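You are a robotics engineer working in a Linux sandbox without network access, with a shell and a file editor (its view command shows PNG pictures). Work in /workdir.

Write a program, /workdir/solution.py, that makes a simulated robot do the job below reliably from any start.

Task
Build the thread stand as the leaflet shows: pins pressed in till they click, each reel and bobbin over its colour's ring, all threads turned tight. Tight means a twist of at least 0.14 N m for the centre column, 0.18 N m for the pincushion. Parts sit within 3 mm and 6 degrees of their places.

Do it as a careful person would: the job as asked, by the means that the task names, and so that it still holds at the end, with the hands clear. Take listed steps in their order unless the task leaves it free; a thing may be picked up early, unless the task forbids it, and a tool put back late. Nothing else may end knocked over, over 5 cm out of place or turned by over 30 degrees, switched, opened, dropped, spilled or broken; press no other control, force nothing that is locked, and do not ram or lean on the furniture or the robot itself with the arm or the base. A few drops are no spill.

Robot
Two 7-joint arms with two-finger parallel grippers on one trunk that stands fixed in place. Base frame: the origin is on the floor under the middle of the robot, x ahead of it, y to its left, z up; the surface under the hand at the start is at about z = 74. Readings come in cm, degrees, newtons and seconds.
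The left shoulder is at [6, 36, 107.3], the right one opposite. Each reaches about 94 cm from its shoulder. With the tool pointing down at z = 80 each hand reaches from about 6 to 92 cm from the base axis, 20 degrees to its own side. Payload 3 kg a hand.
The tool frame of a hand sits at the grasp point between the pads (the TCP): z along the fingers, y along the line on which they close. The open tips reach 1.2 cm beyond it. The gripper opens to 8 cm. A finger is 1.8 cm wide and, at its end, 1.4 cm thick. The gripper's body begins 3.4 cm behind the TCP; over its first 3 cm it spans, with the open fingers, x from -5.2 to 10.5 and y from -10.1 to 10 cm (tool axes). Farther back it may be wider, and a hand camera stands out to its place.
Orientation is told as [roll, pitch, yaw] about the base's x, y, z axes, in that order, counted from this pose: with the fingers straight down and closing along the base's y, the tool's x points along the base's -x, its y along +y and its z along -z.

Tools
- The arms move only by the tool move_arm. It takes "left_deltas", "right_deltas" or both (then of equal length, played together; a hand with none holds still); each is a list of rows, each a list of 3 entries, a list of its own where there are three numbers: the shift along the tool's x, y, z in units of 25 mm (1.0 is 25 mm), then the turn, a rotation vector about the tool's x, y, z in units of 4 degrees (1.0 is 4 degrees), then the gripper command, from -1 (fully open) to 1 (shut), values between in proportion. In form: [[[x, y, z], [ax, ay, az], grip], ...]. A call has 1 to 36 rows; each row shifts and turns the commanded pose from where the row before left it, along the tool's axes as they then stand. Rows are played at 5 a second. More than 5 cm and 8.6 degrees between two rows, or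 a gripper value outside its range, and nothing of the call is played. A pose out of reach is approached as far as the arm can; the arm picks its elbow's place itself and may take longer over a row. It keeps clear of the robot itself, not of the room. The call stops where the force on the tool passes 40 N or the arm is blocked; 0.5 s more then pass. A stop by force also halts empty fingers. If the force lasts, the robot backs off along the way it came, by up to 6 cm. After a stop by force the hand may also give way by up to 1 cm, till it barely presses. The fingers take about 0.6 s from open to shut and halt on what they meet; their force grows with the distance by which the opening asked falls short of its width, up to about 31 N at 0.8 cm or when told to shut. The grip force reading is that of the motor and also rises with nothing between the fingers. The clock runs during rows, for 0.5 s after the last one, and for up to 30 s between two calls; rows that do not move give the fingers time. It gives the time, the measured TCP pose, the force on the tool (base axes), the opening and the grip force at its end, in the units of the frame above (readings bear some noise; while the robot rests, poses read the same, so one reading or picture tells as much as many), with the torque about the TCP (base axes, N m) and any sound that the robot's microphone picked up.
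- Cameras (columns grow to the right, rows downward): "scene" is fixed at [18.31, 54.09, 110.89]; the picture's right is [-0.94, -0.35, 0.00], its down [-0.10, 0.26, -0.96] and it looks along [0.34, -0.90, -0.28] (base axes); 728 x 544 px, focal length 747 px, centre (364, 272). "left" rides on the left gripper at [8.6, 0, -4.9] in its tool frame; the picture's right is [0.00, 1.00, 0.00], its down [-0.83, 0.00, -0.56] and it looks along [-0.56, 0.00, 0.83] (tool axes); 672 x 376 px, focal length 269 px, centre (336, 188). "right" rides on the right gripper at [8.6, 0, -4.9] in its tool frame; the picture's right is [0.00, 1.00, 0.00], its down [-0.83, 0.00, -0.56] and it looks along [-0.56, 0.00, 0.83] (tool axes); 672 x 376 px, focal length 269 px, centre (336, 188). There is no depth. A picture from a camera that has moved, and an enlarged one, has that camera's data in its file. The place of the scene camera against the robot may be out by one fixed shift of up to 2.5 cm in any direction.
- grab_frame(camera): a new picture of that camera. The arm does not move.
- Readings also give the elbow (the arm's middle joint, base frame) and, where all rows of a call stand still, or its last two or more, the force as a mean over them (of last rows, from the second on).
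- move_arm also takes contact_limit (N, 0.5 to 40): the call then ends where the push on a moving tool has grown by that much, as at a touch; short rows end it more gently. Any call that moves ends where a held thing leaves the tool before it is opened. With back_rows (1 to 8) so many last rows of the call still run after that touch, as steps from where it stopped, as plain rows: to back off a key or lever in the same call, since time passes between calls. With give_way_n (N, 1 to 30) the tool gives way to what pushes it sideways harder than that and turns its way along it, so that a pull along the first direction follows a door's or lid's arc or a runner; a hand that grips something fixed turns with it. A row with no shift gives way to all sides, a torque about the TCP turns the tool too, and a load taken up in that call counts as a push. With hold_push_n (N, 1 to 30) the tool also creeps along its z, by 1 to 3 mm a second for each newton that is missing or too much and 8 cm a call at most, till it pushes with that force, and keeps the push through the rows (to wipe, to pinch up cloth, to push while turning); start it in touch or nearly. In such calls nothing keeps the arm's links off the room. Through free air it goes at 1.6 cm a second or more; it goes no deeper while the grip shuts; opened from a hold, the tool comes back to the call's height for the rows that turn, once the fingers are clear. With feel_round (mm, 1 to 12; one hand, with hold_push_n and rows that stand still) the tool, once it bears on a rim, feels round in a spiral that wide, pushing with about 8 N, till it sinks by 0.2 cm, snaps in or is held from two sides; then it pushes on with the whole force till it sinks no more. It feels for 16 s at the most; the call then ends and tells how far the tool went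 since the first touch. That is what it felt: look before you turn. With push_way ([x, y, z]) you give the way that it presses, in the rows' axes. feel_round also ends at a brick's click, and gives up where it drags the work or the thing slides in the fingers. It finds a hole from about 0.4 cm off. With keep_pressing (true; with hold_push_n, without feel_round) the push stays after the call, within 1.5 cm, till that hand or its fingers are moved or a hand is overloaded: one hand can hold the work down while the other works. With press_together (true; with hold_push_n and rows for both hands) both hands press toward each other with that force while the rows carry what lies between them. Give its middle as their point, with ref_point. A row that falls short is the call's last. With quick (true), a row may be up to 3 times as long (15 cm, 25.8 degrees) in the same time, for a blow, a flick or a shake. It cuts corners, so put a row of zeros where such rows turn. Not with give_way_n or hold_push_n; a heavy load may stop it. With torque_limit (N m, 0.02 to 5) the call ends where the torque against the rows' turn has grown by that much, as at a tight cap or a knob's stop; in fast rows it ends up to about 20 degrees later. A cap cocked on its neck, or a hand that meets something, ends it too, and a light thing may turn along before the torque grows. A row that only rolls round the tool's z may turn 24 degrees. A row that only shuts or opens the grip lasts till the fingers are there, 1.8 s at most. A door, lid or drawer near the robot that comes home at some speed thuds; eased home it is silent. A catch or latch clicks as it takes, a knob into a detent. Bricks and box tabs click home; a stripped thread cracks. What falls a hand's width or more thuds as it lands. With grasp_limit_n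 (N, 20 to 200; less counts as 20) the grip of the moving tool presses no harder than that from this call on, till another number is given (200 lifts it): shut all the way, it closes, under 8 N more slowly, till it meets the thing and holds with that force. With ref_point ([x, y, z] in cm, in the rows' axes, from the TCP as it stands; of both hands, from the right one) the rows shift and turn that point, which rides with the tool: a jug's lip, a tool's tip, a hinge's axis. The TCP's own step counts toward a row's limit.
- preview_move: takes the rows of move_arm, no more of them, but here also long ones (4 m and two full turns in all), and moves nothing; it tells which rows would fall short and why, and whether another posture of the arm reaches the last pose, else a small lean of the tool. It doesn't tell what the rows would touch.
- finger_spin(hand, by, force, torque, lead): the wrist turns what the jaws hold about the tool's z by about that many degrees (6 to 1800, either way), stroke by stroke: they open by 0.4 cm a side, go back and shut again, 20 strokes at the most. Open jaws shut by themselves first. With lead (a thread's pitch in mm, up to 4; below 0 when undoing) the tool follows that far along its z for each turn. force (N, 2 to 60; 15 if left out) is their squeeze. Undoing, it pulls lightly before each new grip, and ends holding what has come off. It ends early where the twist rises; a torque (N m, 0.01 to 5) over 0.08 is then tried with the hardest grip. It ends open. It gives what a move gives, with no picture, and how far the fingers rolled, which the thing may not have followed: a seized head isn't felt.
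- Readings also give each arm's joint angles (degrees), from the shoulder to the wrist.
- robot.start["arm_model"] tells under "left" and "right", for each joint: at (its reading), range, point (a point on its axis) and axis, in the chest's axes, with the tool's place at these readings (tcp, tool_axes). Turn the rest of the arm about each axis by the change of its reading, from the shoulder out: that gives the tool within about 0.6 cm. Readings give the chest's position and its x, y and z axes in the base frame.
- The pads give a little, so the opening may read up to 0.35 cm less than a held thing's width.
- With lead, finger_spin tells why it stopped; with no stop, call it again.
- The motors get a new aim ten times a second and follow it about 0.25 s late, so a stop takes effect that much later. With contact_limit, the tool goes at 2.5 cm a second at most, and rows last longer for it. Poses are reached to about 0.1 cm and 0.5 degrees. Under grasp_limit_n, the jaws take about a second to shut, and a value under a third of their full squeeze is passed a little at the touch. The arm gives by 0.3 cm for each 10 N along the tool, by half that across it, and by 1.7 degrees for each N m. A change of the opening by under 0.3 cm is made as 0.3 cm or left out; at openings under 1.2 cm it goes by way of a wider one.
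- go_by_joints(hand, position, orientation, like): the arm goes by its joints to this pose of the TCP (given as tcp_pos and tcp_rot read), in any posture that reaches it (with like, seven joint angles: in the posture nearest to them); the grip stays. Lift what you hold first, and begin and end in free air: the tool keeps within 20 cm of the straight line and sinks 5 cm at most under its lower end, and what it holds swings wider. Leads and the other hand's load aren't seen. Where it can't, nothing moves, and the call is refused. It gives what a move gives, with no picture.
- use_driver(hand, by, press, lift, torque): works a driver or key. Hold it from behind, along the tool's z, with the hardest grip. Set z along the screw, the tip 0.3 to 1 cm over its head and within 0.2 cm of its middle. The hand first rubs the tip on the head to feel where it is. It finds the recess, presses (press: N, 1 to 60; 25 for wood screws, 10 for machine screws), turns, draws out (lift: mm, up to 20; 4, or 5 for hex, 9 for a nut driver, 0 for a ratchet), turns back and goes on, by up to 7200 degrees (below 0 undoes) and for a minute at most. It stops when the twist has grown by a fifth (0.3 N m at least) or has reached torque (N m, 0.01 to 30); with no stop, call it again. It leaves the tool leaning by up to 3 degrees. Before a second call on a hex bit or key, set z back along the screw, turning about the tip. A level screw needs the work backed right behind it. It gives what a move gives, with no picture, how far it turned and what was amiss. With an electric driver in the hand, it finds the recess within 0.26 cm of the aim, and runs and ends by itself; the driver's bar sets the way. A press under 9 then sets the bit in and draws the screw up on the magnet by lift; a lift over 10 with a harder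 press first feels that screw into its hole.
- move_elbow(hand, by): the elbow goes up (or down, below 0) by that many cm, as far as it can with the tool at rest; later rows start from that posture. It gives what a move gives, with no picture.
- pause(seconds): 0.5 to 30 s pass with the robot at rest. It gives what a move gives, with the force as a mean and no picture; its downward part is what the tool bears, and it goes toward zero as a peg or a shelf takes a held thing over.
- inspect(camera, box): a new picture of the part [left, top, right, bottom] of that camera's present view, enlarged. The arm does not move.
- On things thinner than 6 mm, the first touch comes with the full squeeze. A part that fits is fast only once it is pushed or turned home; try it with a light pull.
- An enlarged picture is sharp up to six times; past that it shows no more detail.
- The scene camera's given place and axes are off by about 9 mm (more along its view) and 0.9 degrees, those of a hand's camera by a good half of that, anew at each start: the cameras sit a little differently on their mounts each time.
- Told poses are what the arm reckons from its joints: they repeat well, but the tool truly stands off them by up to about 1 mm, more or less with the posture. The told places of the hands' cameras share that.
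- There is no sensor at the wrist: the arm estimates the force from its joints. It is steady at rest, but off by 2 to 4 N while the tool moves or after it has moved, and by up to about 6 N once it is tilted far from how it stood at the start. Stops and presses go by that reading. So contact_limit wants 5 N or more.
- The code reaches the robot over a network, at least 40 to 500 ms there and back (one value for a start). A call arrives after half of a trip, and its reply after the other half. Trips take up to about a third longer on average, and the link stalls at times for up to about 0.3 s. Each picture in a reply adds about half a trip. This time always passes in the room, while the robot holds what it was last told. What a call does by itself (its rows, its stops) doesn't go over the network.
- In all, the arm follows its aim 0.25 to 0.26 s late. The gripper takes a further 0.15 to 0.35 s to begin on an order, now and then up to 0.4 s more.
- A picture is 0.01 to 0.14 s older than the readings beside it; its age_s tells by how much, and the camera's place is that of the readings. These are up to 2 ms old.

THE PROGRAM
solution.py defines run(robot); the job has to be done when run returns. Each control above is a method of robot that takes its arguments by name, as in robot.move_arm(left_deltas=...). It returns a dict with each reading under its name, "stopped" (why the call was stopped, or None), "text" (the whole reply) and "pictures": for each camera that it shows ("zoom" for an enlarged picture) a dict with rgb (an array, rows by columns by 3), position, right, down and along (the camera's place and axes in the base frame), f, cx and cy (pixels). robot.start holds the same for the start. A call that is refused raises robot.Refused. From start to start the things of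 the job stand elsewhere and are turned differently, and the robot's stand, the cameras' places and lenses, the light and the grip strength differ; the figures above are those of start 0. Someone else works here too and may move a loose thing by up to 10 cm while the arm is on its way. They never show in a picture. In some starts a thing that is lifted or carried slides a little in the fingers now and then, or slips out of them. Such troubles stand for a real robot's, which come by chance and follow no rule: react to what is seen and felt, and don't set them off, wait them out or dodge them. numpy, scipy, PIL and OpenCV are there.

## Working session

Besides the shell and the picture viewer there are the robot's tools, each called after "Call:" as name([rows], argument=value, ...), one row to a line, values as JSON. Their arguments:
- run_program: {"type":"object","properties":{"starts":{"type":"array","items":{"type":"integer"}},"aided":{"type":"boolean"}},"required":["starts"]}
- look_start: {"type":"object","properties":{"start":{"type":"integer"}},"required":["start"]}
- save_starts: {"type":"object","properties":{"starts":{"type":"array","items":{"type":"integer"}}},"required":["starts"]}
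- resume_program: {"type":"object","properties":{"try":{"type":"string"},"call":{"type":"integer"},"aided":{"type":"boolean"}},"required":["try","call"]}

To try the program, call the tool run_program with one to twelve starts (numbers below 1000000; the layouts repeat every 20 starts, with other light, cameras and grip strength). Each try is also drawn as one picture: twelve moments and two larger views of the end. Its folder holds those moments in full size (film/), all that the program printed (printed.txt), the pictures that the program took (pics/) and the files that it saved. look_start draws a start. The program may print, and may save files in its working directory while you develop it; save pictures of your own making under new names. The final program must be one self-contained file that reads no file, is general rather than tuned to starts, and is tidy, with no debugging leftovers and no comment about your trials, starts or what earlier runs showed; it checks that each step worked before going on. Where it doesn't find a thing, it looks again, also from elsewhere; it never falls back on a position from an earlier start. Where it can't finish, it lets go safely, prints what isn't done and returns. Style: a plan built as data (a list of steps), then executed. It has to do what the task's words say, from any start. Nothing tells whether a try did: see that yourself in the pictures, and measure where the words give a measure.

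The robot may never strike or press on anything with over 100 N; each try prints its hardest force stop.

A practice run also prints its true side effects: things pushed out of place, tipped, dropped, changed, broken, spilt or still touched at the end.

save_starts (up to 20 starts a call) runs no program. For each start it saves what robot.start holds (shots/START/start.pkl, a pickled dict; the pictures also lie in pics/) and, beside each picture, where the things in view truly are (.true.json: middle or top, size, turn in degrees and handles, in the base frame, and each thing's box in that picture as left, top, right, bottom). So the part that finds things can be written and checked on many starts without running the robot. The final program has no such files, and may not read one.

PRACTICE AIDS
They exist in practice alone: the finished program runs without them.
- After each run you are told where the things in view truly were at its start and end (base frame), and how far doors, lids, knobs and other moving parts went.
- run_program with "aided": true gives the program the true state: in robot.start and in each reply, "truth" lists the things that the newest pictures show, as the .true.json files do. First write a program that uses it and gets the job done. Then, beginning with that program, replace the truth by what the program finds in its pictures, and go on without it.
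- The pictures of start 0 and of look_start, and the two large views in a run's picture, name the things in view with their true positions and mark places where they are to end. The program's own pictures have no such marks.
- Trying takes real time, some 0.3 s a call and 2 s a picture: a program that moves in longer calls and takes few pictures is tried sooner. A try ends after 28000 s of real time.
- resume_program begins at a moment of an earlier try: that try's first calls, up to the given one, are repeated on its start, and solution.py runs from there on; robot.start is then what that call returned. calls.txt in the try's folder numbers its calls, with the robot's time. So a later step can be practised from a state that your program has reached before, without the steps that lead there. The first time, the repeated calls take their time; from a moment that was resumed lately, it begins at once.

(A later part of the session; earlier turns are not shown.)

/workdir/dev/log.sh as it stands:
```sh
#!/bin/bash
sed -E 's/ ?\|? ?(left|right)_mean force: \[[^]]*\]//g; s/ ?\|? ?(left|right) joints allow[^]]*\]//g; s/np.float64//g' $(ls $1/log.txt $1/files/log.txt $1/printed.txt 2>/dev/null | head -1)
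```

```bash
cd /workdir && cat src/40_bench.py
```

```text
# ---------------------------------------------------------------- the bench

SLIDE, SLIDE_AND_TURN, TUMBLE = ways((0.5, 0.5, 0)), ways((0.5, 0.5, 0), (0, 0, 5)), ways((0.5, 0.5, 0.3), (5, 5, 5))
SURE, FOUND, LIKELY, GONE = 0.5, 0.42, 0.28, 0.22
SPINDLES = (PIN, STUD, PEG, COLUMN)


class Relief:
    """The heights of the table and of the points on it, on a grid round a centre."""

    def __init__(self, cloud, centre, reach, cell):
        self.cell, self.count = cell, 2 * int(reach / cell) + 1
        self.corner, self.margin = centre[:2] - self.count // 2 * cell, int(8 / cell)
        self.heights = np.full([self.count + 2 * self.margin] * 2, TABLE, np.float32)
        cells = np.round((cloud[:, :2] - self.corner) / cell).astype(int) + self.margin
        inside = ((cells >= 0) & (cells < len(self.heights))).all(1)
        np.maximum.at(self.heights, tuple(cells[inside].T), cloud[inside, 2])
        self.heights = cv2.morphologyEx(self.heights, cv2.MORPH_CLOSE, np.ones([int(0.8 / cell) // 2 * 2 + 3] * 2, np.uint8))
        self.within = length(lattice(*[np.arange(self.count) - self.count // 2] * 2)).reshape(self.count, -1) * cell <= reach

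    def landing(self, points):
        """For each cell, the height at which these points, given from their origin, come to rest when let down there."""
        points = points[np.argsort(points[:, 2])]
        cells, first = np.unique(np.round(points[:, :2] / self.cell).astype(int) + self.margin, axis=0, return_index=True)
        heights = np.zeros((self.count, self.count), np.float32)
        for (row, column), depth in zip(cells, np.float32(points[first, 2])):
            np.maximum(heights, self.heights[row:row + self.count, column:column + self.count] - depth, out=heights)
        return heights

    def settled(self, shape, frames, floor):
        """The poses in which the shape rests on that floor or lower; of a row of frames, those in which it tips no further."""
        balance = shape.skin.mean(0)
        slim = (shape.skin - balance) * [1, 0.5, 1]  # It may lie touching its neighbours.
        heights = np.array([self.landing(slim @ frame.T) for frame in frames])
        stable = self.within & (heights + (frames[:, 2] @ slim.T).min(1)[:, None, None] < floor + 0.3)
        if len(frames) > 1:
            stable[[0, -1]] = False
            stable[1:-1] &= (heights[1:-1] <= heights[:-2]) & (heights[1:-1] < heights[2:])
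        frame, row, column = np.nonzero(stable)
        places = np.column_stack([self.corner + self.cell * np.column_stack([row, column]), heights[frame, row, column]])
        return Pose(places - (frames @ balance)[frame], frames[frame])


def stances(shape):
    """Rows of frames for each way in which a turned shape may rest: standing, lying or leaning, and on its head."""
    headings = turn("z", np.arange(0, 360, 8 if shape is PIN else 12 if shape.size > 2 else 20))
    lying = headings[:, None] @ turn("y", np.arange(10, 96 if shape.reversible else 171, 5))
    upright_frame, inverted = [turn("y", [0])], [turn("y", [180])]
    if shape in (COLUMN, PIN):
        return [lying, upright_frame]
    return [upright_frame, lying] + [inverted] * (not shape.reversible)


def stud_end_settled(column, pictures):
    """The lying column, turned end for end if its stud shows better at the other end."""
    other = column.posed(column.pose @ Pose((0, 0, 8.5), turn("x", 180)))
    here, there = (judge(Thing(column.name, STUD, one.pose @ Pose((0, 0, 8.8))), pictures).edges for one in (column, other))
    return other if there > max(here + 0.1, 0.15) else column


class Bench:
    """What is where. Riders keep their pose on the base or on the rack; fixed ones can't shift on it."""

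    def __init__(self, parts):
        fittings = [Thing("base", BASE), Thing("rack", RACK), Thing("leaflet", LEAFLET), Thing("stud", STUD),
                    Thing("peg", PEG), Thing("next job", NEXT_JOB)]
        self.things = {thing.name: thing for thing in fittings + parts}
        self.riders = {"stud": ("base", Pose((*CENTRE, DECK))), "peg": ("base", Pose((*PEG_PLACE, DECK)))}
        self.fixed = {"stud", "peg"}
        self.last_seen, self.work_area = {}, None

    def __getitem__(self, name):
        return self.things[name]

    def put(self, thing):
        self.things[thing.name] = thing
        for name, (carrier, pose) in self.riders.items():
            if carrier == thing.name:
                self.things[name] = self[name].posed(thing.pose and thing.pose @ pose)
        if thing.pose is not None:
            self.last_seen[thing.name] = thing.centre

    def mount(self, name, carrier, pose):
        self.riders[name] = carrier, pose
        self.put(self[carrier])
        self.last_seen[name] = self[name].centre

    def forget(self, name):
        self.riders.pop(name, None)
        self.put(self[name].posed(None))

    def known(self):
        return [thing for thing in self.things.values() if thing.pose is not None]

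    def lost(self):
        return [name for name, thing in self.things.items() if thing.pose is None and name not in self.riders]

    def loose(self):
        return [thing for thing in self.known() if isinstance(thing.shape, Turned) and thing.name not in self.riders]

    def copy(self):
        twin = Bench([])
        twin.things, twin.riders, twin.work_area = dict(self.things), dict(self.riders), self.work_area
        return twin

    def cloud(self, *without):
        return np.vstack([np.zeros((1, 3))] + [thing.skin for thing in self.known() if thing.name not in without])

    def cover(self, pictures, *extra):
        for picture in pictures:
            picture.cover([*(thing for thing in self.known() if thing.shape is not NEXT_JOB), *extra])

    def over_deck(self, points):
        return (np.abs(self["base"].pose.inverse().at(points)[..., :2]) < (9.5, 6.6)).all(-1)

    def free_holes(self):
        """The poses of a pin in each empty hole of the base and of the rack."""
        poses = [self[carrier].pose @ Pose((*place, height - PIN_FOOT))
                 for carrier, places, height in (("base", RINGS.values(), DECK), ("rack", RACK_HOLES, RACK_TOP))
                 for place in places if self[carrier].pose is not None]
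        pins = [thing.pose.origin for thing in self.known() if thing.shape is PIN]
        return [pose for pose in poses if all(length((pose.origin - pin) * LEVEL) > 1 for pin in pins)]

    def stack_top(self, spindle):
        """The height up to which parts are stacked on the spindle."""
        tops = [thing.pose.height + thing.shape.hub_height for thing in self.known() if thing.name in self.riders
                and thing.shape not in SPINDLES and length((thing.pose.origin - spindle.pose.origin) * LEVEL) < 0.5]
        return max(tops, default=spindle.pose.height + PIN_FOOT * (spindle.shape is PIN))

    def perches(self, shape):
        """The poses in which the shape may stick in a hole, or hang on a pin, a stud or the peg."""
        if shape is PIN:
            return [hole.raised(np.array([0, 0.3, 0.6])) for hole in self.free_holes()]
        spindles = [thing for thing in self.known() if thing.name in self.riders and thing.shape in SPINDLES]
        stacks = [(thing, self.stack_top(thing) - thing.pose.height) for thing in spindles]
        return [thing.pose.raised(spread(top, thing.shape.height, 0.3)) for thing, top in stacks if top < thing.shape.height]

    def possible(self, shape, poses):
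        """Those poses that are not on the leaflet, and not in the place of a known thing of the same shape."""
        centres = poses.at(shape.middle)
        behind, beside, _ = self["leaflet"].pose.inverse().at(centres).T
        free = (behind < 0) | (np.abs(beside) > 21)
        for twin in self.known():
            if twin.shape is shape:
                free &= (length(centres - twin.centre) > 3) | (poses.axis @ twin.pose.axis < 0.75)
        return poses[free]

    def trials(self, thing, centre, reach):
        """The ways to look for the thing, the likeliest first: batches of poses, their coarseness and their freedom."""
        shape = thing.shape
        if isinstance(shape, Board):
            yaws = {BASE: np.arange(0, 360, 7.5), RACK: np.arange(-90, 90, 6), LEAFLET: np.arange(-30, 31, 2.5)}[shape]
            coarseness = 1.0 if shape is LEAFLET else 0.75
            places, freedom = around(centre, reach, coarseness), ways((1, 1, 0.02 if shape is RACK else 0.5), (0, 0, 5))
            yield (resting(shape, places, frame, TABLE) for frame in turn("z", yaws)), coarseness, freedom
            return
        perches = [poses for poses in self.perches(shape) if length(poses.origin[0, :2] - centre[:2]) < reach]
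        if perches and thing.name in self.last_seen:
            yield perches, 0.3, ways((0.1, 0.1, 0.4), (2, 2, 0))
        coarseness, cloud = 0.3 if shape is PIN else float(np.clip(0.3 * shape.size, 0.35, 0.7)), self.cloud("next job")
        for floor in [TABLE + DECK] + [self[name].pose.height + 2 for name in self.riders if self[name].shape is DISH]:
            relief = Relief(cloud[cloud[:, 2] < floor + 8], centre, reach, coarseness)
            for rows in stances(shape):
                batches = (self.possible(shape, relief.settled(shape, row, floor)) for row in rows)
                yield batches, coarseness, TUMBLE if len(rows) > 1 else SLIDE

    def accept(self, thing, pictures):
        if isinstance(thing.shape, Board):
            thing = thing.posed(Pose(np.append(thing.pose.origin[:2], TABLE), thing.pose.frame))
        self.put(stud_end_settled(thing, pictures) if thing.shape is COLUMN and not standing(thing.pose) else thing)

    def seek(self, name, pictures, centre, reach, to_beat=FOUND):
        """Searches the pictures for the thing within reach of the centre; tells whether it was found."""
        self.forget(name)
        self.cover(pictures)
        best = None
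        for batches, coarseness, freedom in self.trials(self[name], centre, reach):
            found, score = search(self[name], batches, pictures, coarseness, freedom)
            if score > to_beat:
                best, to_beat = found, score + 0.05
            if to_beat > 0.65:
                break
        if best:
            self.accept(best, pictures)
        return bool(best)

    def refit(self, name, pictures, reach=1.0):
        """Corrects the thing's pose by the pictures; tells whether they show it near its known place."""
        thing = self[name]
        lying = isinstance(thing.shape, Turned) and abs(thing.pose.axis[2]) < 0.95
        turning = lying or isinstance(thing.shape, Board)
        shifts = Pose(np.insert(around(np.zeros(3), reach, 0.25), 2, 0, 1))
        turns = [thing.pose.turned(turn("z", angle), thing.centre) for angle in ((-6, -3, 0, 3, 6) if turning else (0,))]
        freedom = TUMBLE if lying and len(pictures) > 1 else SLIDE_AND_TURN if turning else SLIDE
        found, score = search(thing, [shifts @ pose for pose in turns], pictures, 0.3, freedom, 2)
        if score > LIKELY:
            self.accept(found, pictures)
        return score > LIKELY

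    def missing(self, picture):
        """The names of the loose things that the picture should show but doesn't."""
        near = [thing for thing in [*self.loose(), self["rack"]] if length(thing.centre - picture.eye) < 32]
        matches = [(thing.name, judge(thing, [picture])) for thing in near]
        doubtful = [name for name, match in matches if match.shown > 0.75 and merit(match) < GONE]
        return [name for name in doubtful if not self.refit(name, [picture])]

    def track_stand(self, picture):
        """Corrects the base's pose by its rings and by what is on it; tells whether it is there."""
        base, riders = self["base"], [name for name, (carrier, _) in self.riders.items() if carrier == "base"]
        self.put(fit(base, [picture], ways((0.15, 0.15, 0), (0, 0, 0.3)), (0.4, 0.2, 0.1, 0.05), [self[name] for name in riders]))
        edges, _, shown = np.array([judge(self[name], [picture]) for name in ["base"] + riders]).T
        weights = np.append(5, np.ones(len(riders)))
        there = weights @ shown < 0.5 or weights @ (edges * np.maximum(shown, ENOUGH)) > 0.3 * weights @ shown
        if not there:
            self.put(base)
        return there

    def mark_work_area(self):
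        """Notes the places that lie between the parts, and so surely on the table."""
        corners = np.array([thing.centre[:2] for thing in self.known() if isinstance(thing.shape, Turned)])
        places = lattice(*(spread(low, high, 1.5) for low, high in zip(corners.min(0), corners.max(0))))
        self.work_area = places[Delaunay(corners, qhull_options="QJ").find_simplex(places) >= 0]

    def free_spots(self, part):
        """Places in the work area with room to set the part down; best first."""
        places, cloud = self.work_area, self.cloud(part.name)
        room = cKDTree(cloud[:, :2]).query(places)[0] - part.shape.radius
        cost = length(places - part.centre[:2]) + length(places - self["base"].centre[:2]) - 5 * np.minimum(room, 6)
        spots = []
        for index in np.argsort(cost):
            if room[index] > 1.8 and all(length(places[index] - spot) > 7 for spot in spots):
                spots.append(places[index])
        return [np.append(spot, TABLE) for spot in spots[:8]]
```

```bash
cd /workdir && cat src/20_vision.py; cat dev/tail.py dev/drop.py dev/ed.py dev/brief.sh
```

```text
# ---------------------------------------------------------------- pictures

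# Colour: middle and half width of its hues, and the range of its saturation.
PAINT = {"red": (4, 11, 0.42, 1), "yellow": (48, 9, 0.52, 1), "green": (118, 42, 0.24, 1),
         "blue": (230, 25, 0.22, 1), "pink": (334, 18, 0.33, 1), "brass": (38, 7, 0.70, 1),
         "wood": (34, 8, 0.36, 0.70), "walnut": (19, 8, 0.40, 0.85), "grey": (0, 180, 0, 0.27)}
TABLE_TINT = np.array([1.13, 1.0, 0.76])

# How well a pose matches the pictures, in its edges and in its colours, and how much of it they show.
# Edges count in full only where ENOUGH of them are shown.
Match = namedtuple("Match", "edges colour shown")
ENOUGH = 0.7


class Picture:
    """One picture with its camera, corrected by the mount's error (a shift and a turn in camera axes)."""

    def __init__(self, shot, mount, balance, fingers):
        self.raw, self.fingers = np.asarray(shot["rgb"], np.uint8), fingers
        self.size = np.array(self.raw.shape[1::-1])
        axes = np.column_stack([shot["right"], shot["down"], shot["along"]])
        self.told = Pose(shot["position"], Rotation.from_matrix(axes).as_matrix())
        self.focal, self.centre = shot["f"], np.array([shot["cx"], shot["cy"]]) - 0.5
        self.remount(mount)
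        self.rebalance(balance)
        self.cover([])

    def remount(self, mount):
        camera = self.told @ Pose(mount[:3], spin(mount[3:]))
        self.eye, self.axes = camera.origin, camera.frame

    def rebalance(self, balance):
        self.rgb, self.cache = cv2.GaussianBlur(self.raw * np.float32(balance), (0, 0), 0.7), {}

    def project(self, points):
        local = (points - self.eye) @ self.axes
        return self.centre + self.focal * local[..., :2] / np.maximum(local[..., 2:], 0.5), local[..., 2]

    def cover(self, things):
        """Notes, at half size, how far off the surfaces are that hide whatever lies behind them."""
        self.layers, self.nearest = {None: np.full(self.size[::-1] // 2 + 1, np.inf, np.float32)}, {}
        for thing in [*things, self.fingers]:
            pixels, depths = self.project(thing.skin)
            widths = thing.shape.spacing * self.focal / np.maximum(depths, 2)
            near = (depths > 2) & (np.abs(pixels - self.size / 2) < self.size / 2 + widths[:, None] / 2).all(1)
            if near.any():
                layer = self.layers[None].copy()
                columns, rows = (np.clip(pixels[near], 0, self.size) / 2).astype(int).T
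                np.minimum.at(layer, (rows, columns), depths[near] + thing.shape.spacing)
                width = int(np.percentile(widths[near], 90) / 4) * 2 + 3
                self.layers[thing.name] = cv2.erode(layer, np.ones((width, width), np.uint8))

    def cells(self, pixels, depths, name):
        """The flat indices of these pixels, and whether a point of the named thing can be seen there."""
        if name not in self.nearest:
            nearest = np.min([layer for key, layer in self.layers.items() if key != name], 0)
            self.nearest = {name: nearest.repeat(2, 0).repeat(2, 1)[:self.size[1], :self.size[0]].ravel()}
        across, down = pixels[..., 0], pixels[..., 1]
        inside = (across > 2) & (down > 2) & (across < self.size[0] - 3) & (down < self.size[1] - 3) & (depths > 1)
        index = ((down + 0.5).astype(np.int32) * int(self.size[0]) + (across + 0.5).astype(np.int32)) * inside
        return index, inside & (depths < self.nearest[name][index])

    def shows(self, points, name):
        return self.cells(*self.project(points), name)[1]

    def likeness(self, colour):
        """How much each pixel looks like the colour, from 0 to 1."""
        if colour not in self.cache:
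            hue, saturation, value = cv2.split(cv2.cvtColor(self.rgb / 255, cv2.COLOR_RGB2HSV))
            middle, width, low, high = PAINT[colour]
            self.cache[colour] = np.float16(ramp(np.abs(wrapped(hue - middle)), width + 6, width) * ramp(value, 0.03, 0.08)
                                            * ramp(saturation, low - 0.12, low) * ramp(saturation, high + 0.12, high)).ravel()
        return self.cache[colour]

    def grain(self, blur):
        """The direction of the edge at each pixel as a doubled angle; its length tells how clear the edge is."""
        level = round(2 * np.log2(max(blur, 0.7)))
        if level not in self.cache:
            sigma = 2 ** (level / 2)
            red, green, blue = cv2.split(np.log(cv2.GaussianBlur(self.rgb, (0, 0), 0.5 * sigma) + 20))
            channels = cv2.merge([(red + green + blue) / 3, 2 * (red - green), 1.5 * (green - blue)])
            across, down = (cv2.Scharr(channels, -1, *order, scale=1 / 32) for order in ((1, 0), (0, 1)))
            xx, yy, xy = (cv2.GaussianBlur(dot(a, b), (0, 0), 0.8 * sigma)
                          for a, b in ((across, across), (down, down), (across, down)))
            energy = xx + yy + 4 * np.median(xx + yy) + (0.012 / sigma) ** 2
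            self.cache[level] = np.float16([(yy - xx) / energy, -2 * xy / energy]).reshape(2, -1)
        return self.cache[level]

    def nearest_edges(self, pixels, normals, reach):
        """For each pixel, the offset along its normal to the strongest edge within reach, and how clear that is."""
        offsets = np.arange(-np.ceil(reach) - 1.5, np.ceil(reach) + 1.6, 0.5)
        places = pixels[:, None] + normals[:, None] * offsets[:, None]
        tangents = (normals[:, ::-1] * [1, -1])[:, None]
        profile = np.mean([[map_coordinates(channel, (places + side * tangents).T[::-1], order=1, mode="nearest")
                            for channel in cv2.split(self.rgb)] for side in (-1, 0, 1)], 0).T
        strength, offsets = length(profile[:, 4:] - profile[:, :-4]), offsets[3:-3]
        left, peak, right = strength[:, :-2], strength[:, 1:-1], strength[:, 2:]
        worth = peak * ((peak >= left) & (peak > right)) / (1 + (offsets / reach) ** 2)
        best = np.arange(len(pixels)), worth.argmax(1)
        shift = 0.25 * (left[best] - right[best]) / np.minimum(left[best] - 2 * peak[best] + right[best], -1e-6)
        return offsets[best[1]] + np.clip(shift, -0.5, 0.5), ramp(worth[best], 2, 12)


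def rate(thing, poses, pictures, coarseness, most=400):
    """The Match of the thing at each pose, using at most so many of its edge points."""
    shape, sums = thing.shape, np.zeros((4, len(poses)))
    centres = poses.at(shape.middle)
    for picture in pictures:
        pixels, depths = picture.project(centres)
        margin = picture.focal * shape.size / np.maximum(depths[:, None], 1)
        near = np.flatnonzero((depths > 3) & ((pixels > -margin) & (pixels < picture.size + margin)).all(1))
        if len(near):
            cosine, sine = np.float32(picture.grain(0.35 * coarseness * picture.focal / np.median(depths[near])))
        for first in range(0, len(near), 200000 // most):
            chunk = near[first:first + 200000 // most]
            for members, frames, marks in shape.grouped_marks(poses[chunk], picture.eye):
                rows, some = chunk[members], slice(None, None, len(marks.points) // most + 1)
                into = np.float32(frames.swapaxes(1, 2) @ picture.axes)
                start = np.float32((poses.origin[rows] - picture.eye) @ picture.axes)[:, None]
                local = np.float32(np.vstack([marks.spots, marks.points[some]])) @ into + start
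                flat = local[..., :2] / np.maximum(local[..., 2:], 0.5)
                index, seen = picture.cells(np.float32(picture.centre) + picture.focal * flat, local[..., 2], thing.name)
                count = len(marks.spots)
                for spot, colour in enumerate(marks.colours):
                    sums[0, rows] += picture.likeness(colour)[index[:, spot]] * seen[:, spot] / count
                    sums[1, rows] += seen[:, spot] / count
                index, seen, tangents = index[:, count:], seen[:, count:], np.float32(marks.tangents[some]) @ into
                dx, dy = np.moveaxis(tangents[..., :2] - flat[:, count:] * tangents[..., 2:], -1, 0)
                agree = ((dx * dx - dy * dy) * cosine[index] + 2 * dx * dy * sine[index]) / (dx * dx + dy * dy + 1e-6)
                weights = marks.weights[some] / marks.weights[some].sum()
                sums[2, rows] += (agree * seen) @ weights
                sums[3, rows] += seen @ weights
    if shape is PIN:
        sums[:2, standing(poses)] = 0  # Upright steel mirrors the table, so its colour tells nothing.
    return Match(sums[2] / np.maximum(sums[3], min(ENOUGH * len(pictures) ** 0.7, 2)), (sums[0] + 0.05) / (sums[1] + 0.05), sums[3])


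def judge(thing, pictures):
    return Match(*(value[0] for value in rate(thing, thing.pose[None], pictures, 0.1)))


def merit(match):
    return match.edges * (0.3 + 0.7 * match.colour)


def edge_misses(thing, picture, reach):
    """Pairs the thing's edges with those in the picture; gives a function that measures the misses at any pose."""
    scale = picture.focal / max(length(thing.centre - picture.eye), 4)
    marks = thing.shape.marks(thing.pose, picture.eye, np.clip(4 / scale, 0.08, 0.3))
    seen = picture.shows(thing.pose.at(marks.points), thing.name)
    points = marks.points[seen]
    pixels = picture.project(thing.pose.at(points))[0]
    tangents = picture.project(thing.pose.at(points + 0.01 * marks.tangents[seen]))[0] - pixels
    normals, reach = unit(tangents[:, ::-1] * [1, -1]), max(1.5, reach * scale)
    offsets, clear = picture.nearest_edges(pixels, normals, reach)
    goals, weights = pixels + normals * offsets[:, None], np.sqrt(clear * marks.weights[seen])

    def misses(pose):
        miss = dot(picture.project(pose.at(points))[0] - goals, normals) / max(0.5, 0.3 * reach)
        return weights * np.sign(miss) * np.sqrt(np.log1p(miss * miss))

    return misses


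def ways(shifts, turns=(0, 0, 0), frame=np.eye(3)):
    """The motions, along and about the frame's axes, that a fit may make; each is as large as is to be expected."""
    rows = np.diag(np.concatenate([shifts, turns]).astype(float))
    return (rows.reshape(6, 2, 3) @ frame.T).reshape(6, 6)[rows.any(1)]


def nudge(thing, motion):
    """The pose that shifts the thing, and turns it about its centre, by this motion."""
    return Pose(thing.centre + motion[:3], spin(motion[3:])) @ Pose(-thing.centre)


def fit(thing, pictures, freedom, reaches=(0.25, 0.12, 0.06), riders=()):
    """The thing, moved in the ways of its freedom till its edges and its riders' lie on those in the pictures."""
    amounts = np.zeros(len(freedom))
    for reach in reaches:
        motion = nudge(thing, amounts @ freedom)
        pairs = [(member.pose, edge_misses(member.posed(motion @ member.pose), picture, reach))
                 for member in (thing, *riders) for picture in pictures]

        def all_misses(trial):
            moved = nudge(thing, trial @ freedom)
            return np.concatenate([trial] + [misses(moved @ pose) for pose, misses in pairs])

        amounts = least_squares(all_misses, amounts, max_nfev=12).x
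    return thing.posed(nudge(thing, amounts @ freedom) @ thing.pose)


def climb(thing, poses, pictures, coarseness, freedom):
    """The poses after a few steps each, in the ways of the freedom, towards a better match."""
    def stepped(motions):
        return poses.turned(spin(motions[..., 3:]), poses.at(thing.shape.middle)).shifted(motions[..., :3])

    for size in (0.7, 0.5, 0.3):
        steps = freedom * size * coarseness / freedom[:, :3].max()
        merits = np.array([merit(rate(thing, stepped(step), pictures, (0.4 + size) * coarseness, 100))
                           for step in (0 * steps[0], *steps, *-steps)])
        ahead, behind = np.split(merits[1:] - merits[0], 2)
        amounts = (ahead - behind) / np.maximum(-2 * (ahead + behind), np.abs(ahead - behind) + 0.01)
        poses = stepped(amounts.T @ steps)
    return poses


def search(thing, batches, pictures, coarseness, freedom, finalists=4):
    """The thing at the best pose of all the batches, refined, with its merit; the poses lie about that coarseness apart."""
    def best_of(poses, keep, blur, most):
        if len(poses) <= keep:
            return poses
        return poses[np.argsort(-merit(rate(thing, poses, pictures, blur * coarseness, most)))[:keep]]

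    poses = joined(best_of(batch, 1500, 1.5, 12) for batch in batches)
    poses = best_of(best_of(poses, 3000, 1.3, 30), 200, 1, 100)
    if not len(poses):
        return thing, 0.0
    if len(freedom) > 4:
        poses, coarseness = climb(thing, poses, pictures, coarseness, freedom), 0.6 * coarseness
    merits, centres = merit(rate(thing, poses, pictures, coarseness)), poses.at(thing.shape.middle)
    results = [(thing, 0.0)]
    while len(results) <= finalists and merits.max() > max(0.1, 0.5 * max(score for _, score in results)):
        best = merits.argmax()
        rough = thing.posed(poses[best])
        showing = [picture for picture in pictures if picture.shows(rough.skin, thing.name).any()]
        found = fit(rough, showing, freedom, (coarseness, 0.5 * coarseness, 0.2 * coarseness, 0.05))
        results.append((found, merit(judge(found, pictures))))
        alike = np.einsum("nij,ij->n", poses.frame, poses.frame[best]) > 2.6
        merits[alike & (length(centres - centres[best]) < max(2.5 * coarseness, 0.7))] = 0
    return max(results, key=lambda result: result[1])


def resting(shape, places, frames, floor):
    """Poses with each frame, and the shape's middle over each place, that rest on a floor of this height."""
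    frames = np.reshape(frames, (-1, 3, 3))
    offsets = -(frames @ shape.middle)
    offsets[:, 2] = floor - (shape.skin @ frames[:, 2].T).min(0)
    origins = np.column_stack([places, np.zeros(len(places))])[:, None] + offsets
    return Pose(origins.reshape(-1, 3), np.tile(frames, (len(places), 1, 1)))


def around(centre, reach, spacing):
    places = lattice(*[spread(-reach, reach, spacing)] * 2)
    return centre[:2] + places[length(places) <= reach]


def calibrate(base, pictures):
    """The mount error of the camera that took these pictures of the base, and the base where it truly is."""
    rings = [(*place, DECK) for place in RINGS.values()]
    freedom = ways((2, 2, 0.02), (0, 0, 20))
    sightings = []
    for picture in pictures:
        poses = [resting(BASE, around(base.centre, 3.5, 0.4), base.pose.frame @ turn("z", [-4, 0, 4]), TABLE + rise)
                 for rise in (-1.4, -0.7, 0, 0.7, 1.4)]
        seen, score = search(base, poses, [picture], 0.5, ways((0.5, 0.5, 0.5), (0, 0, 5)), finalists=2)
        if score > 0.3:
            sightings.append((picture, picture.project(seen.pose.at(rings))[0]))
    if len(sightings) < 3:
        raise Trouble("too few pictures show the base's rings")

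    def apply(trial):
        for picture in pictures:
            picture.remount(0.5 * trial[:6])
        return nudge(base, trial[6:] @ freedom) @ base.pose

    def ring_misses(trial):
        centres = apply(trial).at(rings)
        return np.concatenate([trial] + [(picture.project(centres)[0] - pixels).ravel() for picture, pixels in sightings])

    values = least_squares(ring_misses, np.zeros(10), loss="soft_l1").x
    for reach in (0.25, 0.12, 0.06):
        moved = base.posed(apply(values))
        pairs = [edge_misses(moved, picture, reach) for picture, _ in sightings]

        def all_misses(trial):
            pose = apply(trial)
            return np.concatenate([trial] + [0.5 * misses(pose) for misses in pairs])

        values = least_squares(all_misses, values, max_nfev=20).x
    return 0.5 * values[:6], base.posed(apply(values))


def colour_balance(base, pictures):
    """The gains for red, green and blue that take the camera's cast out of the table round the base."""
    points = np.vstack([circle(radius, TABLE, 60) for radius in (13, 15, 17)]) + base.centre * LEVEL
    samples = []
    for picture in pictures:
        index, seen = picture.cells(*picture.project(points), "table")
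        samples.append(picture.raw.reshape(-1, 3)[index[seen]] + 1.0)
    samples = np.vstack(samples)
    return np.clip(TABLE_TINT / np.median(samples / samples[:, 1:2], 0), 0.85, 1.18)




# ================= DEV TAIL
import time as _time, pickle as _pickle, traceback as _tb, os as _os, re as _re
from PIL import Image as _Im, ImageDraw as _Dr
np.set_printoptions(precision=2, suppress=True, linewidth=200)
_S = dict(n=0, t=0, t0=_time.time(), job=None, pend=[], pics=0, truth={}, recs=[])
import builtins as _bi
def print(*a):
    t = ' '.join(map(str, a))
    with open('log.txt', 'a') as f: f.write(t + '\n')
    if t.startswith(('!!', '##', 'Not done', 'The thread', 'Traceback', '=== END')): _bi.print(t[:600] if t[0] == 'T' else f"{_S['n']} {t[:90]}")
def _f(v, d=2): return '[' + ' '.join(f'{x:.{d}f}' for x in np.ravel(v)) + ']'
def _tilt(t): return np.degrees(np.arctan2(t.frame[2, 0], -t.frame[2, 2]))
def _p(p): return 'None' if p is None else f'{_f(p.origin)} ax{_f(p.axis)}'
def _flush():
    job = _S['job']
    for n, tag, pic, arm, tool in _S['pend']:
        things = [t for t in job.bench.known() if hasattr(t.shape, 'marks')]
        if arm.load: things.append(arm.load.posed(tool @ arm.load.pose))
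        k = 1.5
        im = _Im.fromarray(np.clip(pic.raw, 0, 255).astype(np.uint8)).resize(tuple(int(v * k) for v in pic.size), _Im.LANCZOS); d = _Dr.Draw(im)
        for t in things:
            m = t.shape.marks(t.pose, pic.eye, 0.15); W = t.pose.at(m.points)
            px, _ = pic.project(W); ok = pic.shows(W, t.name)
            for (u, v), w in zip((px[ok] + 0.5) * k, m.weights[ok]): d.point([u, v], fill=(0, 255, 0) if w > 0.9 else (255, 0, 255))
        d.text((3, 3), f'{n} {tag}', fill=(255, 255, 255))
        im.save(f'o{n:03d}.jpg', quality=85)
    _S['pend'] = []
class _Robot:
    def __init__(s, r): s._r = r; s.start = r.start; s.Refused = r.Refused
    def __getattr__(s, name):
        def call(**kw):
            if name not in ('grab_frame', 'inspect'): _flush()
            _S['n'] += 1
            r = getattr(s._r, name)(**kw)
            for t in r.get('truth', []) or []: _S['truth'][t['name']] = t
            if r.get('truth'): _S['tlist'] = r['truth']
            if name in ('grab_frame', 'inspect'):
                _S['shot'] = {k: v for k, v in list(r['pictures'].values())[0].items() if k != 'rgb'}
                return r
            side = 'left' if 'left_deltas' in kw or kw.get('hand') == 'left' else 'right' if name != 'pause' else _S['job'].arm.side
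            rows = len(kw.get(side + '_deltas', [])); opts = {k: v for k, v in kw.items() if 'deltas' not in k and k != 'hand'}
            extra = [l for l in r['text'].split('\n') if not _re.match(r'(t|left_\w+( angles)?|right_\w+( angles)?|chest \w+):', l) and "picture" not in l and l.strip() and "mean force" not in l and "allow a turn" not in l and "stops so far" not in l]
            print(f"  {_S['n']:3d} t{r.get('t', 0):.0f} {side[0]} {name[:6]}{rows or ''} {opts or ''} {_f(r[side + '_tcp_pos'])} {_f(r[side + '_tcp_rot'], 1)} F{_f(r[side + '_ft_force'], 0)} w{r[side + '_grip_width']:.2f} J{_f(r[side + '_joint angles'], 0)} {' | '.join(extra)[:400].replace('the force on the tool changed by as much as was asked', 'touch').split('; the commanded')[0]}")
            return r
        return call
def _wrap(cls, name, show=None):
    old = getattr(cls, name)
    def new(self, *a, **k):
        t0 = _time.time(); r = old(self, *a, **k)
        print(f'   {name}', show(self, r, *a) if show else '', f'({_time.time() - t0:.0f}s)' if _time.time() - t0 > 3 else '')
        return r
    setattr(cls, name, new)
_init = Job.__init__
def _i(self, robot): _init(self, robot); _S['job'] = self
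Job.__init__ = _i
_look = Job.look
def _l(self, points=None):
    pic = _look(self, points); import sys
    tag = sys._getframe(1).f_code.co_name + '/' + sys._getframe(2).f_code.co_name
    _S['pend'].append((_S['n'], tag, pic, self.arm, self.arm.pose)); print(f"  {_S['n']:3d} picture {tag}")
    dump = lambda p: None if p is None else (np.array(p.origin), np.array(p.frame))
    a = self.arm; b = self.bench
    _S['recs'].append(dict(n=_S['n'], tag=tag, shot=_S['shot'], lens=pic.told.origin, side=a.side, mount=a.mount, balance=a.balance, tool=dump(a.pose), width=a.width,
        load=a.load and (a.load.name, dump(a.load.pose)), things={n: dump(t.pose) for n, t in b.things.items()},
        riders={n: (c, dump(p)) for n, (c, p) in b.riders.items()}, fixed=set(b.fixed), truth=dict(_S['truth']), tlist=_S.get('tlist'), note=_S.get('note')))
    return pic
Job.look = _l
_wrap(Bench, 'seek', lambda s, r, n, *a: f'{n} {r} {_p(s[n].pose)}' + (f' {_f(judge(s[n], a[0]))}' if r else ''))
_wrap(Bench, 'refit', lambda s, r, n, *a: f'{n} {r} {_p(s[n].pose)} {_f(judge(s[n], a[0]))}')
_wrap(Bench, 'track_stand', lambda s, r, p: f"{r} {_f(s['base'].pose.origin)} {bearing(s['base'].pose.frame[:, 0]):.1f} " + ' '.join(_f(np.array(judge(s[n], [p]))[[0, 2]]) for n in ('base', *s.riders) if judge(s[n], [p]).shown > 0.2))
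_wrap(Job, 'calibrate_camera', lambda s, r, *a: f"{s.arm.side} {_f(s.arm.mount)} {_f(s.arm.balance)} base {_f(s.bench['base'].pose.origin)} {bearing(s.bench['base'].pose.frame[:, 0]):.1f}")
_wrap(Job, 'measure_load', lambda s, r, p: f'{"SLID " if r else ""}{_p(s.arm.load.pose)} {_f(judge(s.arm.load.posed(s.arm.pose @ s.arm.load.pose), [p]))}')
_wrap(Job, 'pick', lambda s, r, t: f'{t.part.name} held {_p(s.arm.load.pose)}')
_wrap(Job, 'lower', lambda s, r, g, gap: f'{r} above {s.above(g):.2f} lead {g.lead:.2f} gap {gap:.2f} foot {_f((turn("z", -yaw_of(s.arm.pose)) @ (s.arm.held().pose.origin - g.pose.origin))[:2])} load {_f(s.arm.load.pose.origin)}')
_wrap(Planner, 'next_move', lambda s, t, p, g: t and (f'SHOVE {t.arm.side} {_f(t.start.origin)} to {_f(t.end.origin)} yaw {wrapped(yaw_of(t.start)):.0f} tilt {_tilt(t.start):.0f}' if isinstance(t, Shove) else f"{'PINCH ' if t.grip.top is None else ''}{t.part.name} {t.arm.side} cost {t.cost:.1f} yaw {wrapped(yaw_of(t.pick)):.0f} tilt {_tilt(t.pick):.0f} roll {roll_of(t.pick):.0f} {'direct' if t.goal is g else 'RELAY ' + _p(t.goal.pose)}"))
_co = Job.fit_part
def _c(self, step):
    print(f"=== {step.part} call {_S['n']} wall {_time.time() - _S['t0']:.0f}")
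    return _co(self, step)
Job.fit_part = _c
_ti = Trouble.__init__
Trouble.__init__ = lambda s, m: _ti(s, '!! ' + m)
_run = run
def run(robot):
    try: _run(_Robot(robot))
    except Exception: print(_tb.format_exc())
    _flush(); _pickle.dump(_S['recs'], open('recs.pkl', 'wb'))
    print(f"=== END calls {_S['n']} wall {_time.time() - _S['t0']:.0f}")


# ================= DEV: forced drops
_rng = np.random.default_rng(int(_time.time() * 1000) % 100000)
_DROPS = {}
_carry = Job.carry
def _c2(self, goal, place, gap):
    arm = self.arm; name = arm.load.name
    if _DROPS.get(name, 0) <= 0: return _carry(self, goal, place, gap)
    _DROPS[name] -= 1
    up, across, down = arm.route(place.raised(goal.lead + 1.2 - gap), self.bench.cloud(), arm.opening)
    poses = joined([up, across, down]); k = int(_rng.integers(3, len(poses) + 1))
    part, arm.load = arm.load, None
    arm.play(poses[:k], np.where(np.arange(k) >= k - 2, self.grip.opening, 0)); arm.rest(3)
    print(f"## FORCED DROP of {name} after row {k} of {len(poses)} at {_f(arm.pose.at(part.centre))}")
    raise Slipped(part.posed(arm.pose @ part.pose))
Job.carry = _c2
def _wo(self, to_do):
    reviews = set(REVIEW_AFTER)
    while to_do:
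        if not self.persist(self.fit_part, to_do[0], attempts=9):
            print('## GAVE UP', to_do[0].part)
            if to_do[0].finish != 'rest' or self.arm.load: return
            for s in list(to_do[1:]):
                if s.place == to_do[0].place: to_do.remove(s)
        to_do.pop(0)
Job.work_off = _wo
def _some(*chances):
    for key, p in chances:
        names = [s.part for s in PLAN if key in s.part and (key != 'pin' or s.shape is PIN)]
        if _rng.random() < p: _DROPS[names[_rng.integers(len(names))]] = 1
def sub(path, old, new, count=1):
    path='/workdir/src/'+{'S':'10_shapes','V':'20_vision','A':'30_arm','B':'40_bench','P':'50_planner','J':'60_job'}[path]+'.py' if len(path)==1 else path
    s=open(path).read(); assert s.count(old)==count,(path,old,s.count(old)); open(path,'w').write(s.replace(old,new))
#!/bin/bash
# brief.sh RUN FROM_REGEX [lines]
dev/log.sh runs/$1 | sed -n "/$2/,\$p" | grep -v "look_at/looks_round\|track_stand\| picture " | sed -E 's/ J\[[^]]*\]//; s/ t[0-9]+ / /' | awk '!/move_a/ || /stopped/ || /hold_push/' | cut -c1-190 | head -${3:-60}
```

```bash
cd /workdir && ls runs | tail -12; dev/log.sh runs/024_start54 | grep -n "^===\|!!\|##" | cut -c1-150
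```

```text
022_start44
022_start45
022_start46
022_start47
023_start48
023_start49
023_start50
023_start51
024_start52
024_start53
024_start54
024_start55
52:=== centre column call 32 wall 188
66:## FORCED DROP of centre column after row 10 of 10 at [82.07 -37.25 76.65]
67:!! the centre column slipped out of the fingers
69:=== centre column call 43 wall 207
96:=== centre column call 64 wall 242
101:!! the centre column lies otherwise than the grip was planned for
102:=== centre column call 66 wall 247
114:=== centre column call 74 wall 268
119:!! the centre column lies otherwise than the grip was planned for
120:=== centre column call 76 wall 274
132:=== centre column call 84 wall 297
151:=== centre column call 97 wall 318
172:=== pin for the green ring call 111 wall 395
263:!! the pin for the green ring doesn't go in
264:=== pin for the green ring call 175 wall 490
276:=== pin for the blue ring call 183 wall 504
291:## FORCED DROP of pin for the blue ring after row 10 of 19 at [74.24 -16.68 84.44]
292:!! the pin for the blue ring slipped out of the fingers
294:=== pin for the blue ring call 195 wall 519
337:=== pin for the blue ring call 228 wall 677
343:!! the pin for the blue ring lies otherwise than the grip was planned for
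344:=== pin for the blue ring call 231 wall 693
358:=== pin for the blue ring call 241 wall 729
376:=== pin for the blue ring call 252 wall 749
386:=== pin for the yellow ring call 259 wall 759
408:=== pin for the red ring call 274 wall 783
417:!! not in the expected place: yellow reel
418:=== pin for the red ring call 279 wall 791
452:=== green reel call 304 wall 827
477:=== blue reel call 321 wall 870
497:=== yellow reel call 333 wall 893
517:=== red reel call 345 wall 917
528:## FORCED DROP of red reel after row 14 of 16 at [68.90 -20.77 86.13]
529:!! the red reel slipped out of the fingers
531:=== red reel call 353 wall 928
547:!! no grip on the red reel leads to its place
548:=== red reel call 365 wall 952
564:!! no grip on the red reel leads to its place
565:=== red reel call 377 wall 975
581:!! no grip on the red reel leads to its place
582:=== red reel call 389 wall 997
598:!! no grip on the red reel leads to its place
599:=== red reel call 401 wall 1019
615:!! no grip on the red reel leads to its place
616:=== red reel call 413 wall 1040
632:!! no grip on the red reel leads to its place
633:=== red reel call 425 wall 1062
649:!! no grip on the red reel leads to its place
650:=== red reel call 437 wall 1084
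666:!! no grip on the red reel leads to its place
667:## GAVE UP red reel
668:=== green bobbin call 449 wall 1107
704:=== blue bobbin call 475 wall 1149
726:=== yellow bobbin call 489 wall 1177
748:=== thimble call 503 wall 1201
761:## FORCED DROP of thimble after row 6 of 9 at [59.71 -22.89 79.03]
762:!! the thimble slipped out of the fingers
764:=== thimble call 513 wall 1215
799:=== button dish call 538 wall 1249
813:## FORCED DROP of button dish after row 16 of 21 at [70.80 -38.67 88.29]
814:!! the button dish slipped out of the fingers
816:=== button dish call 549 wall 1266
835:!! not in the expected place: button dish
836:=== button dish call 563 wall 1285
855:!! not in the expected place: button dish
856:=== button dish call 577 wall 1304
901:=== pincushion call 610 wall 1363
912:## FORCED DROP of pincushion after row 14 of 20 at [61.79 -39.76 89.81]
913:!! the pincushion slipped out of the fingers
915:=== pincushion call 618 wall 1373
943:## FORCED DROP of red bobbin after row 5 of 5 at [83.83 -8.93 76.03]
944:!! the red bobbin slipped out of the fingers
946:=== pincushion call 641 wall 1414
978:=== pincushion call 665 wall 1453
995:=== pincushion call 676 wall 1476
1013:=== pincushion call 688 wall 1504
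1032:=== pincushion call 701 wall 1530
1050:=== pincushion call 713 wall 1555
1067:=== pincushion call 724 wall 1579
1084:## GAVE UP pincushion
1088:=== END calls 737 wall 1607
```

```bash
cd /workdir && dev/brief.sh 024_start54 '=== pincushion' 150
```

```text
=== pincushion call 610 wall 1363
   next_move pincushion right cost 1.5 yaw 20 tilt 0 roll 0 direct 
   refit pincushion True [59.15 -43.41 74.00] ax[0.00 -0.00 1.00] [0.84 0.96 1.00] 
   pick pincushion held [-0.03 -0.00 2.92] ax[-0.00 0.00 -1.00] (6s)
## FORCED DROP of pincushion after row 14 of 20 at [61.79 -39.76 89.81]
!! the pincushion slipped out of the fingers
=== pincushion call 618 wall 1373
   seek pincushion True [59.75 -41.41 76.12] ax[-0.90 -0.44 -0.01] [0.77 0.90 3.00] (6s)
   refit pincushion True [59.72 -41.42 76.16] ax[-0.90 -0.44 -0.01] [0.86 0.98 2.00] 
   next_move red bobbin right cost 4.9 yaw 160 tilt 22 roll 0 RELAY [83.66 -8.89 74.00] ax[0.00 0.00 1.00] (11s)
   refit red bobbin True [86.65 -13.79 74.00] ax[0.00 0.00 1.00] [0.87 1.00 1.00] 
   pick red bobbin held [-0.60 0.00 1.48] ax[0.37 -0.01 -0.93] (10s)
## FORCED DROP of red bobbin after row 5 of 5 at [83.83 -8.93 76.03]
!! the red bobbin slipped out of the fingers
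=== pincushion call 641 wall 1414
   seek red bobbin True [83.92 -9.10 74.00] ax[0.00 0.00 1.00] [0.90 1.00 3.00] 
   refit red bobbin True [83.91 -9.09 74.00] ax[0.00 0.00 1.00] [0.93 1.00 2.00] 
   next_move red bobbin right cost 3.9 yaw 10 tilt -12 roll 0 RELAY [83.66 -10.38 74.00] ax[0.00 0.00 1.00] (10s)
   refit red bobbin True [83.89 -9.12 74.00] ax[0.00 0.00 1.00] [0.90 1.00 1.00] 
   pick red bobbin held [0.30 0.00 1.54] ax[-0.21 0.00 -0.98] (7s)
   measure_load [0.41 0.01 1.52] ax[-0.21 0.00 -0.98] [0.93 1.00 0.85] 
   lower True above -0.01 lead 0.00 gap -0.10 foot [0.06 0.02] load [0.41 0.01 1.52] 
=== pincushion call 665 wall 1453
   next_move red bobbin right cost 3.7 yaw 10 tilt -12 roll 0 RELAY [83.66 -10.38 74.00] ax[0.00 0.00 1.00] (11s)
   refit red bobbin True [83.79 -10.35 74.00] ax[0.00 0.00 1.00] [0.90 1.00 1.00] 
   pick red bobbin held [0.30 -0.00 1.46] ax[-0.21 0.00 -0.98] (6s)
   measure_load [0.40 0.00 1.44] ax[-0.21 0.00 -0.98] [0.90 1.00 0.85] 
   lower True above -0.03 lead 0.00 gap -0.10 foot [0.00 -0.01] load [0.40 0.00 1.44] 
=== pincushion call 676 wall 1476
   next_move red bobbin right cost 3.7 yaw 10 tilt -12 roll 0 RELAY [83.66 -10.38 74.00] ax[0.00 0.00 1.00] (12s)
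   refit red bobbin True [83.76 -10.36 74.00] ax[0.00 0.00 1.00] [0.90 1.00 1.00] 
   pick red bobbin held [0.37 0.00 1.57] ax[-0.21 0.00 -0.98] (8s)
   measure_load [0.42 0.00 1.56] ax[-0.21 0.00 -0.98] [0.93 1.00 0.87] 
   lower True above -0.03 lead 0.00 gap -0.10 foot [-0.01 0.02] load [0.42 0.00 1.56] 
=== pincushion call 688 wall 1504
   next_move red bobbin right cost 3.7 yaw 10 tilt -12 roll 0 RELAY [83.66 -10.38 74.00] ax[0.00 0.00 1.00] (11s)
   refit red bobbin True [83.71 -10.34 74.00] ax[0.00 0.00 1.00] [0.90 1.00 1.00] 
   pick red bobbin held [0.37 -0.00 1.52] ax[-0.21 0.00 -0.98] (7s)
   measure_load [0.43 0.01 1.50] ax[-0.21 0.00 -0.98] [0.92 1.00 0.87] 
   lower True above -0.03 lead 0.00 gap -0.10 foot [-0.00 0.02] load [0.43 0.01 1.50] 
=== pincushion call 701 wall 1530
   next_move red bobbin right cost 3.7 yaw 10 tilt -12 roll 0 RELAY [83.66 -10.38 74.00] ax[0.00 0.00 1.00] (12s)
   refit red bobbin True [83.69 -10.35 74.00] ax[0.00 0.00 1.00] [0.90 1.00 1.00] 
   pick red bobbin held [0.28 -0.00 1.45] ax[-0.21 0.00 -0.98] (7s)
   measure_load [0.41 0.01 1.43] ax[-0.21 0.00 -0.98] [0.91 1.00 0.85] 
   lower True above 0.01 lead 0.00 gap -0.10 foot [0.03 0.02] load [0.41 0.01 1.43] 
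=== pincushion call 713 wall 1555
   next_move red bobbin right cost 3.7 yaw 10 tilt -12 roll 0 RELAY [83.66 -10.38 74.00] ax[0.00 0.00 1.00] (11s)
   refit red bobbin True [83.80 -10.33 74.00] ax[0.00 0.00 1.00] [0.89 1.00 1.00] 
   pick red bobbin held [0.33 0.00 1.45] ax[-0.21 0.00 -0.98] (7s)
   measure_load [0.46 0.00 1.43] ax[-0.21 0.00 -0.98] [0.89 1.00 0.90] 
   lower True above 0.01 lead 0.00 gap -0.10 foot [0.02 -0.01] load [0.46 0.00 1.43] 
=== pincushion call 724 wall 1579
   next_move red bobbin right cost 3.7 yaw 10 tilt -12 roll 0 RELAY [83.66 -10.38 74.00] ax[0.00 0.00 1.00] (13s)
   refit red bobbin True [83.81 -10.35 74.00] ax[0.00 0.00 1.00] [0.90 1.00 1.00] 
   pick red bobbin held [0.31 -0.00 1.39] ax[-0.21 0.00 -0.98] (6s)
   measure_load [0.40 0.00 1.37] ax[-0.21 0.00 -0.98] [0.89 1.00 0.83] 
   lower True above 0.18 lead 0.00 gap 0.15 foot [0.06 0.01] load [0.40 0.00 1.37] 
## GAVE UP pincushion
Not done: pincushion
=== END calls 737 wall 1607
```

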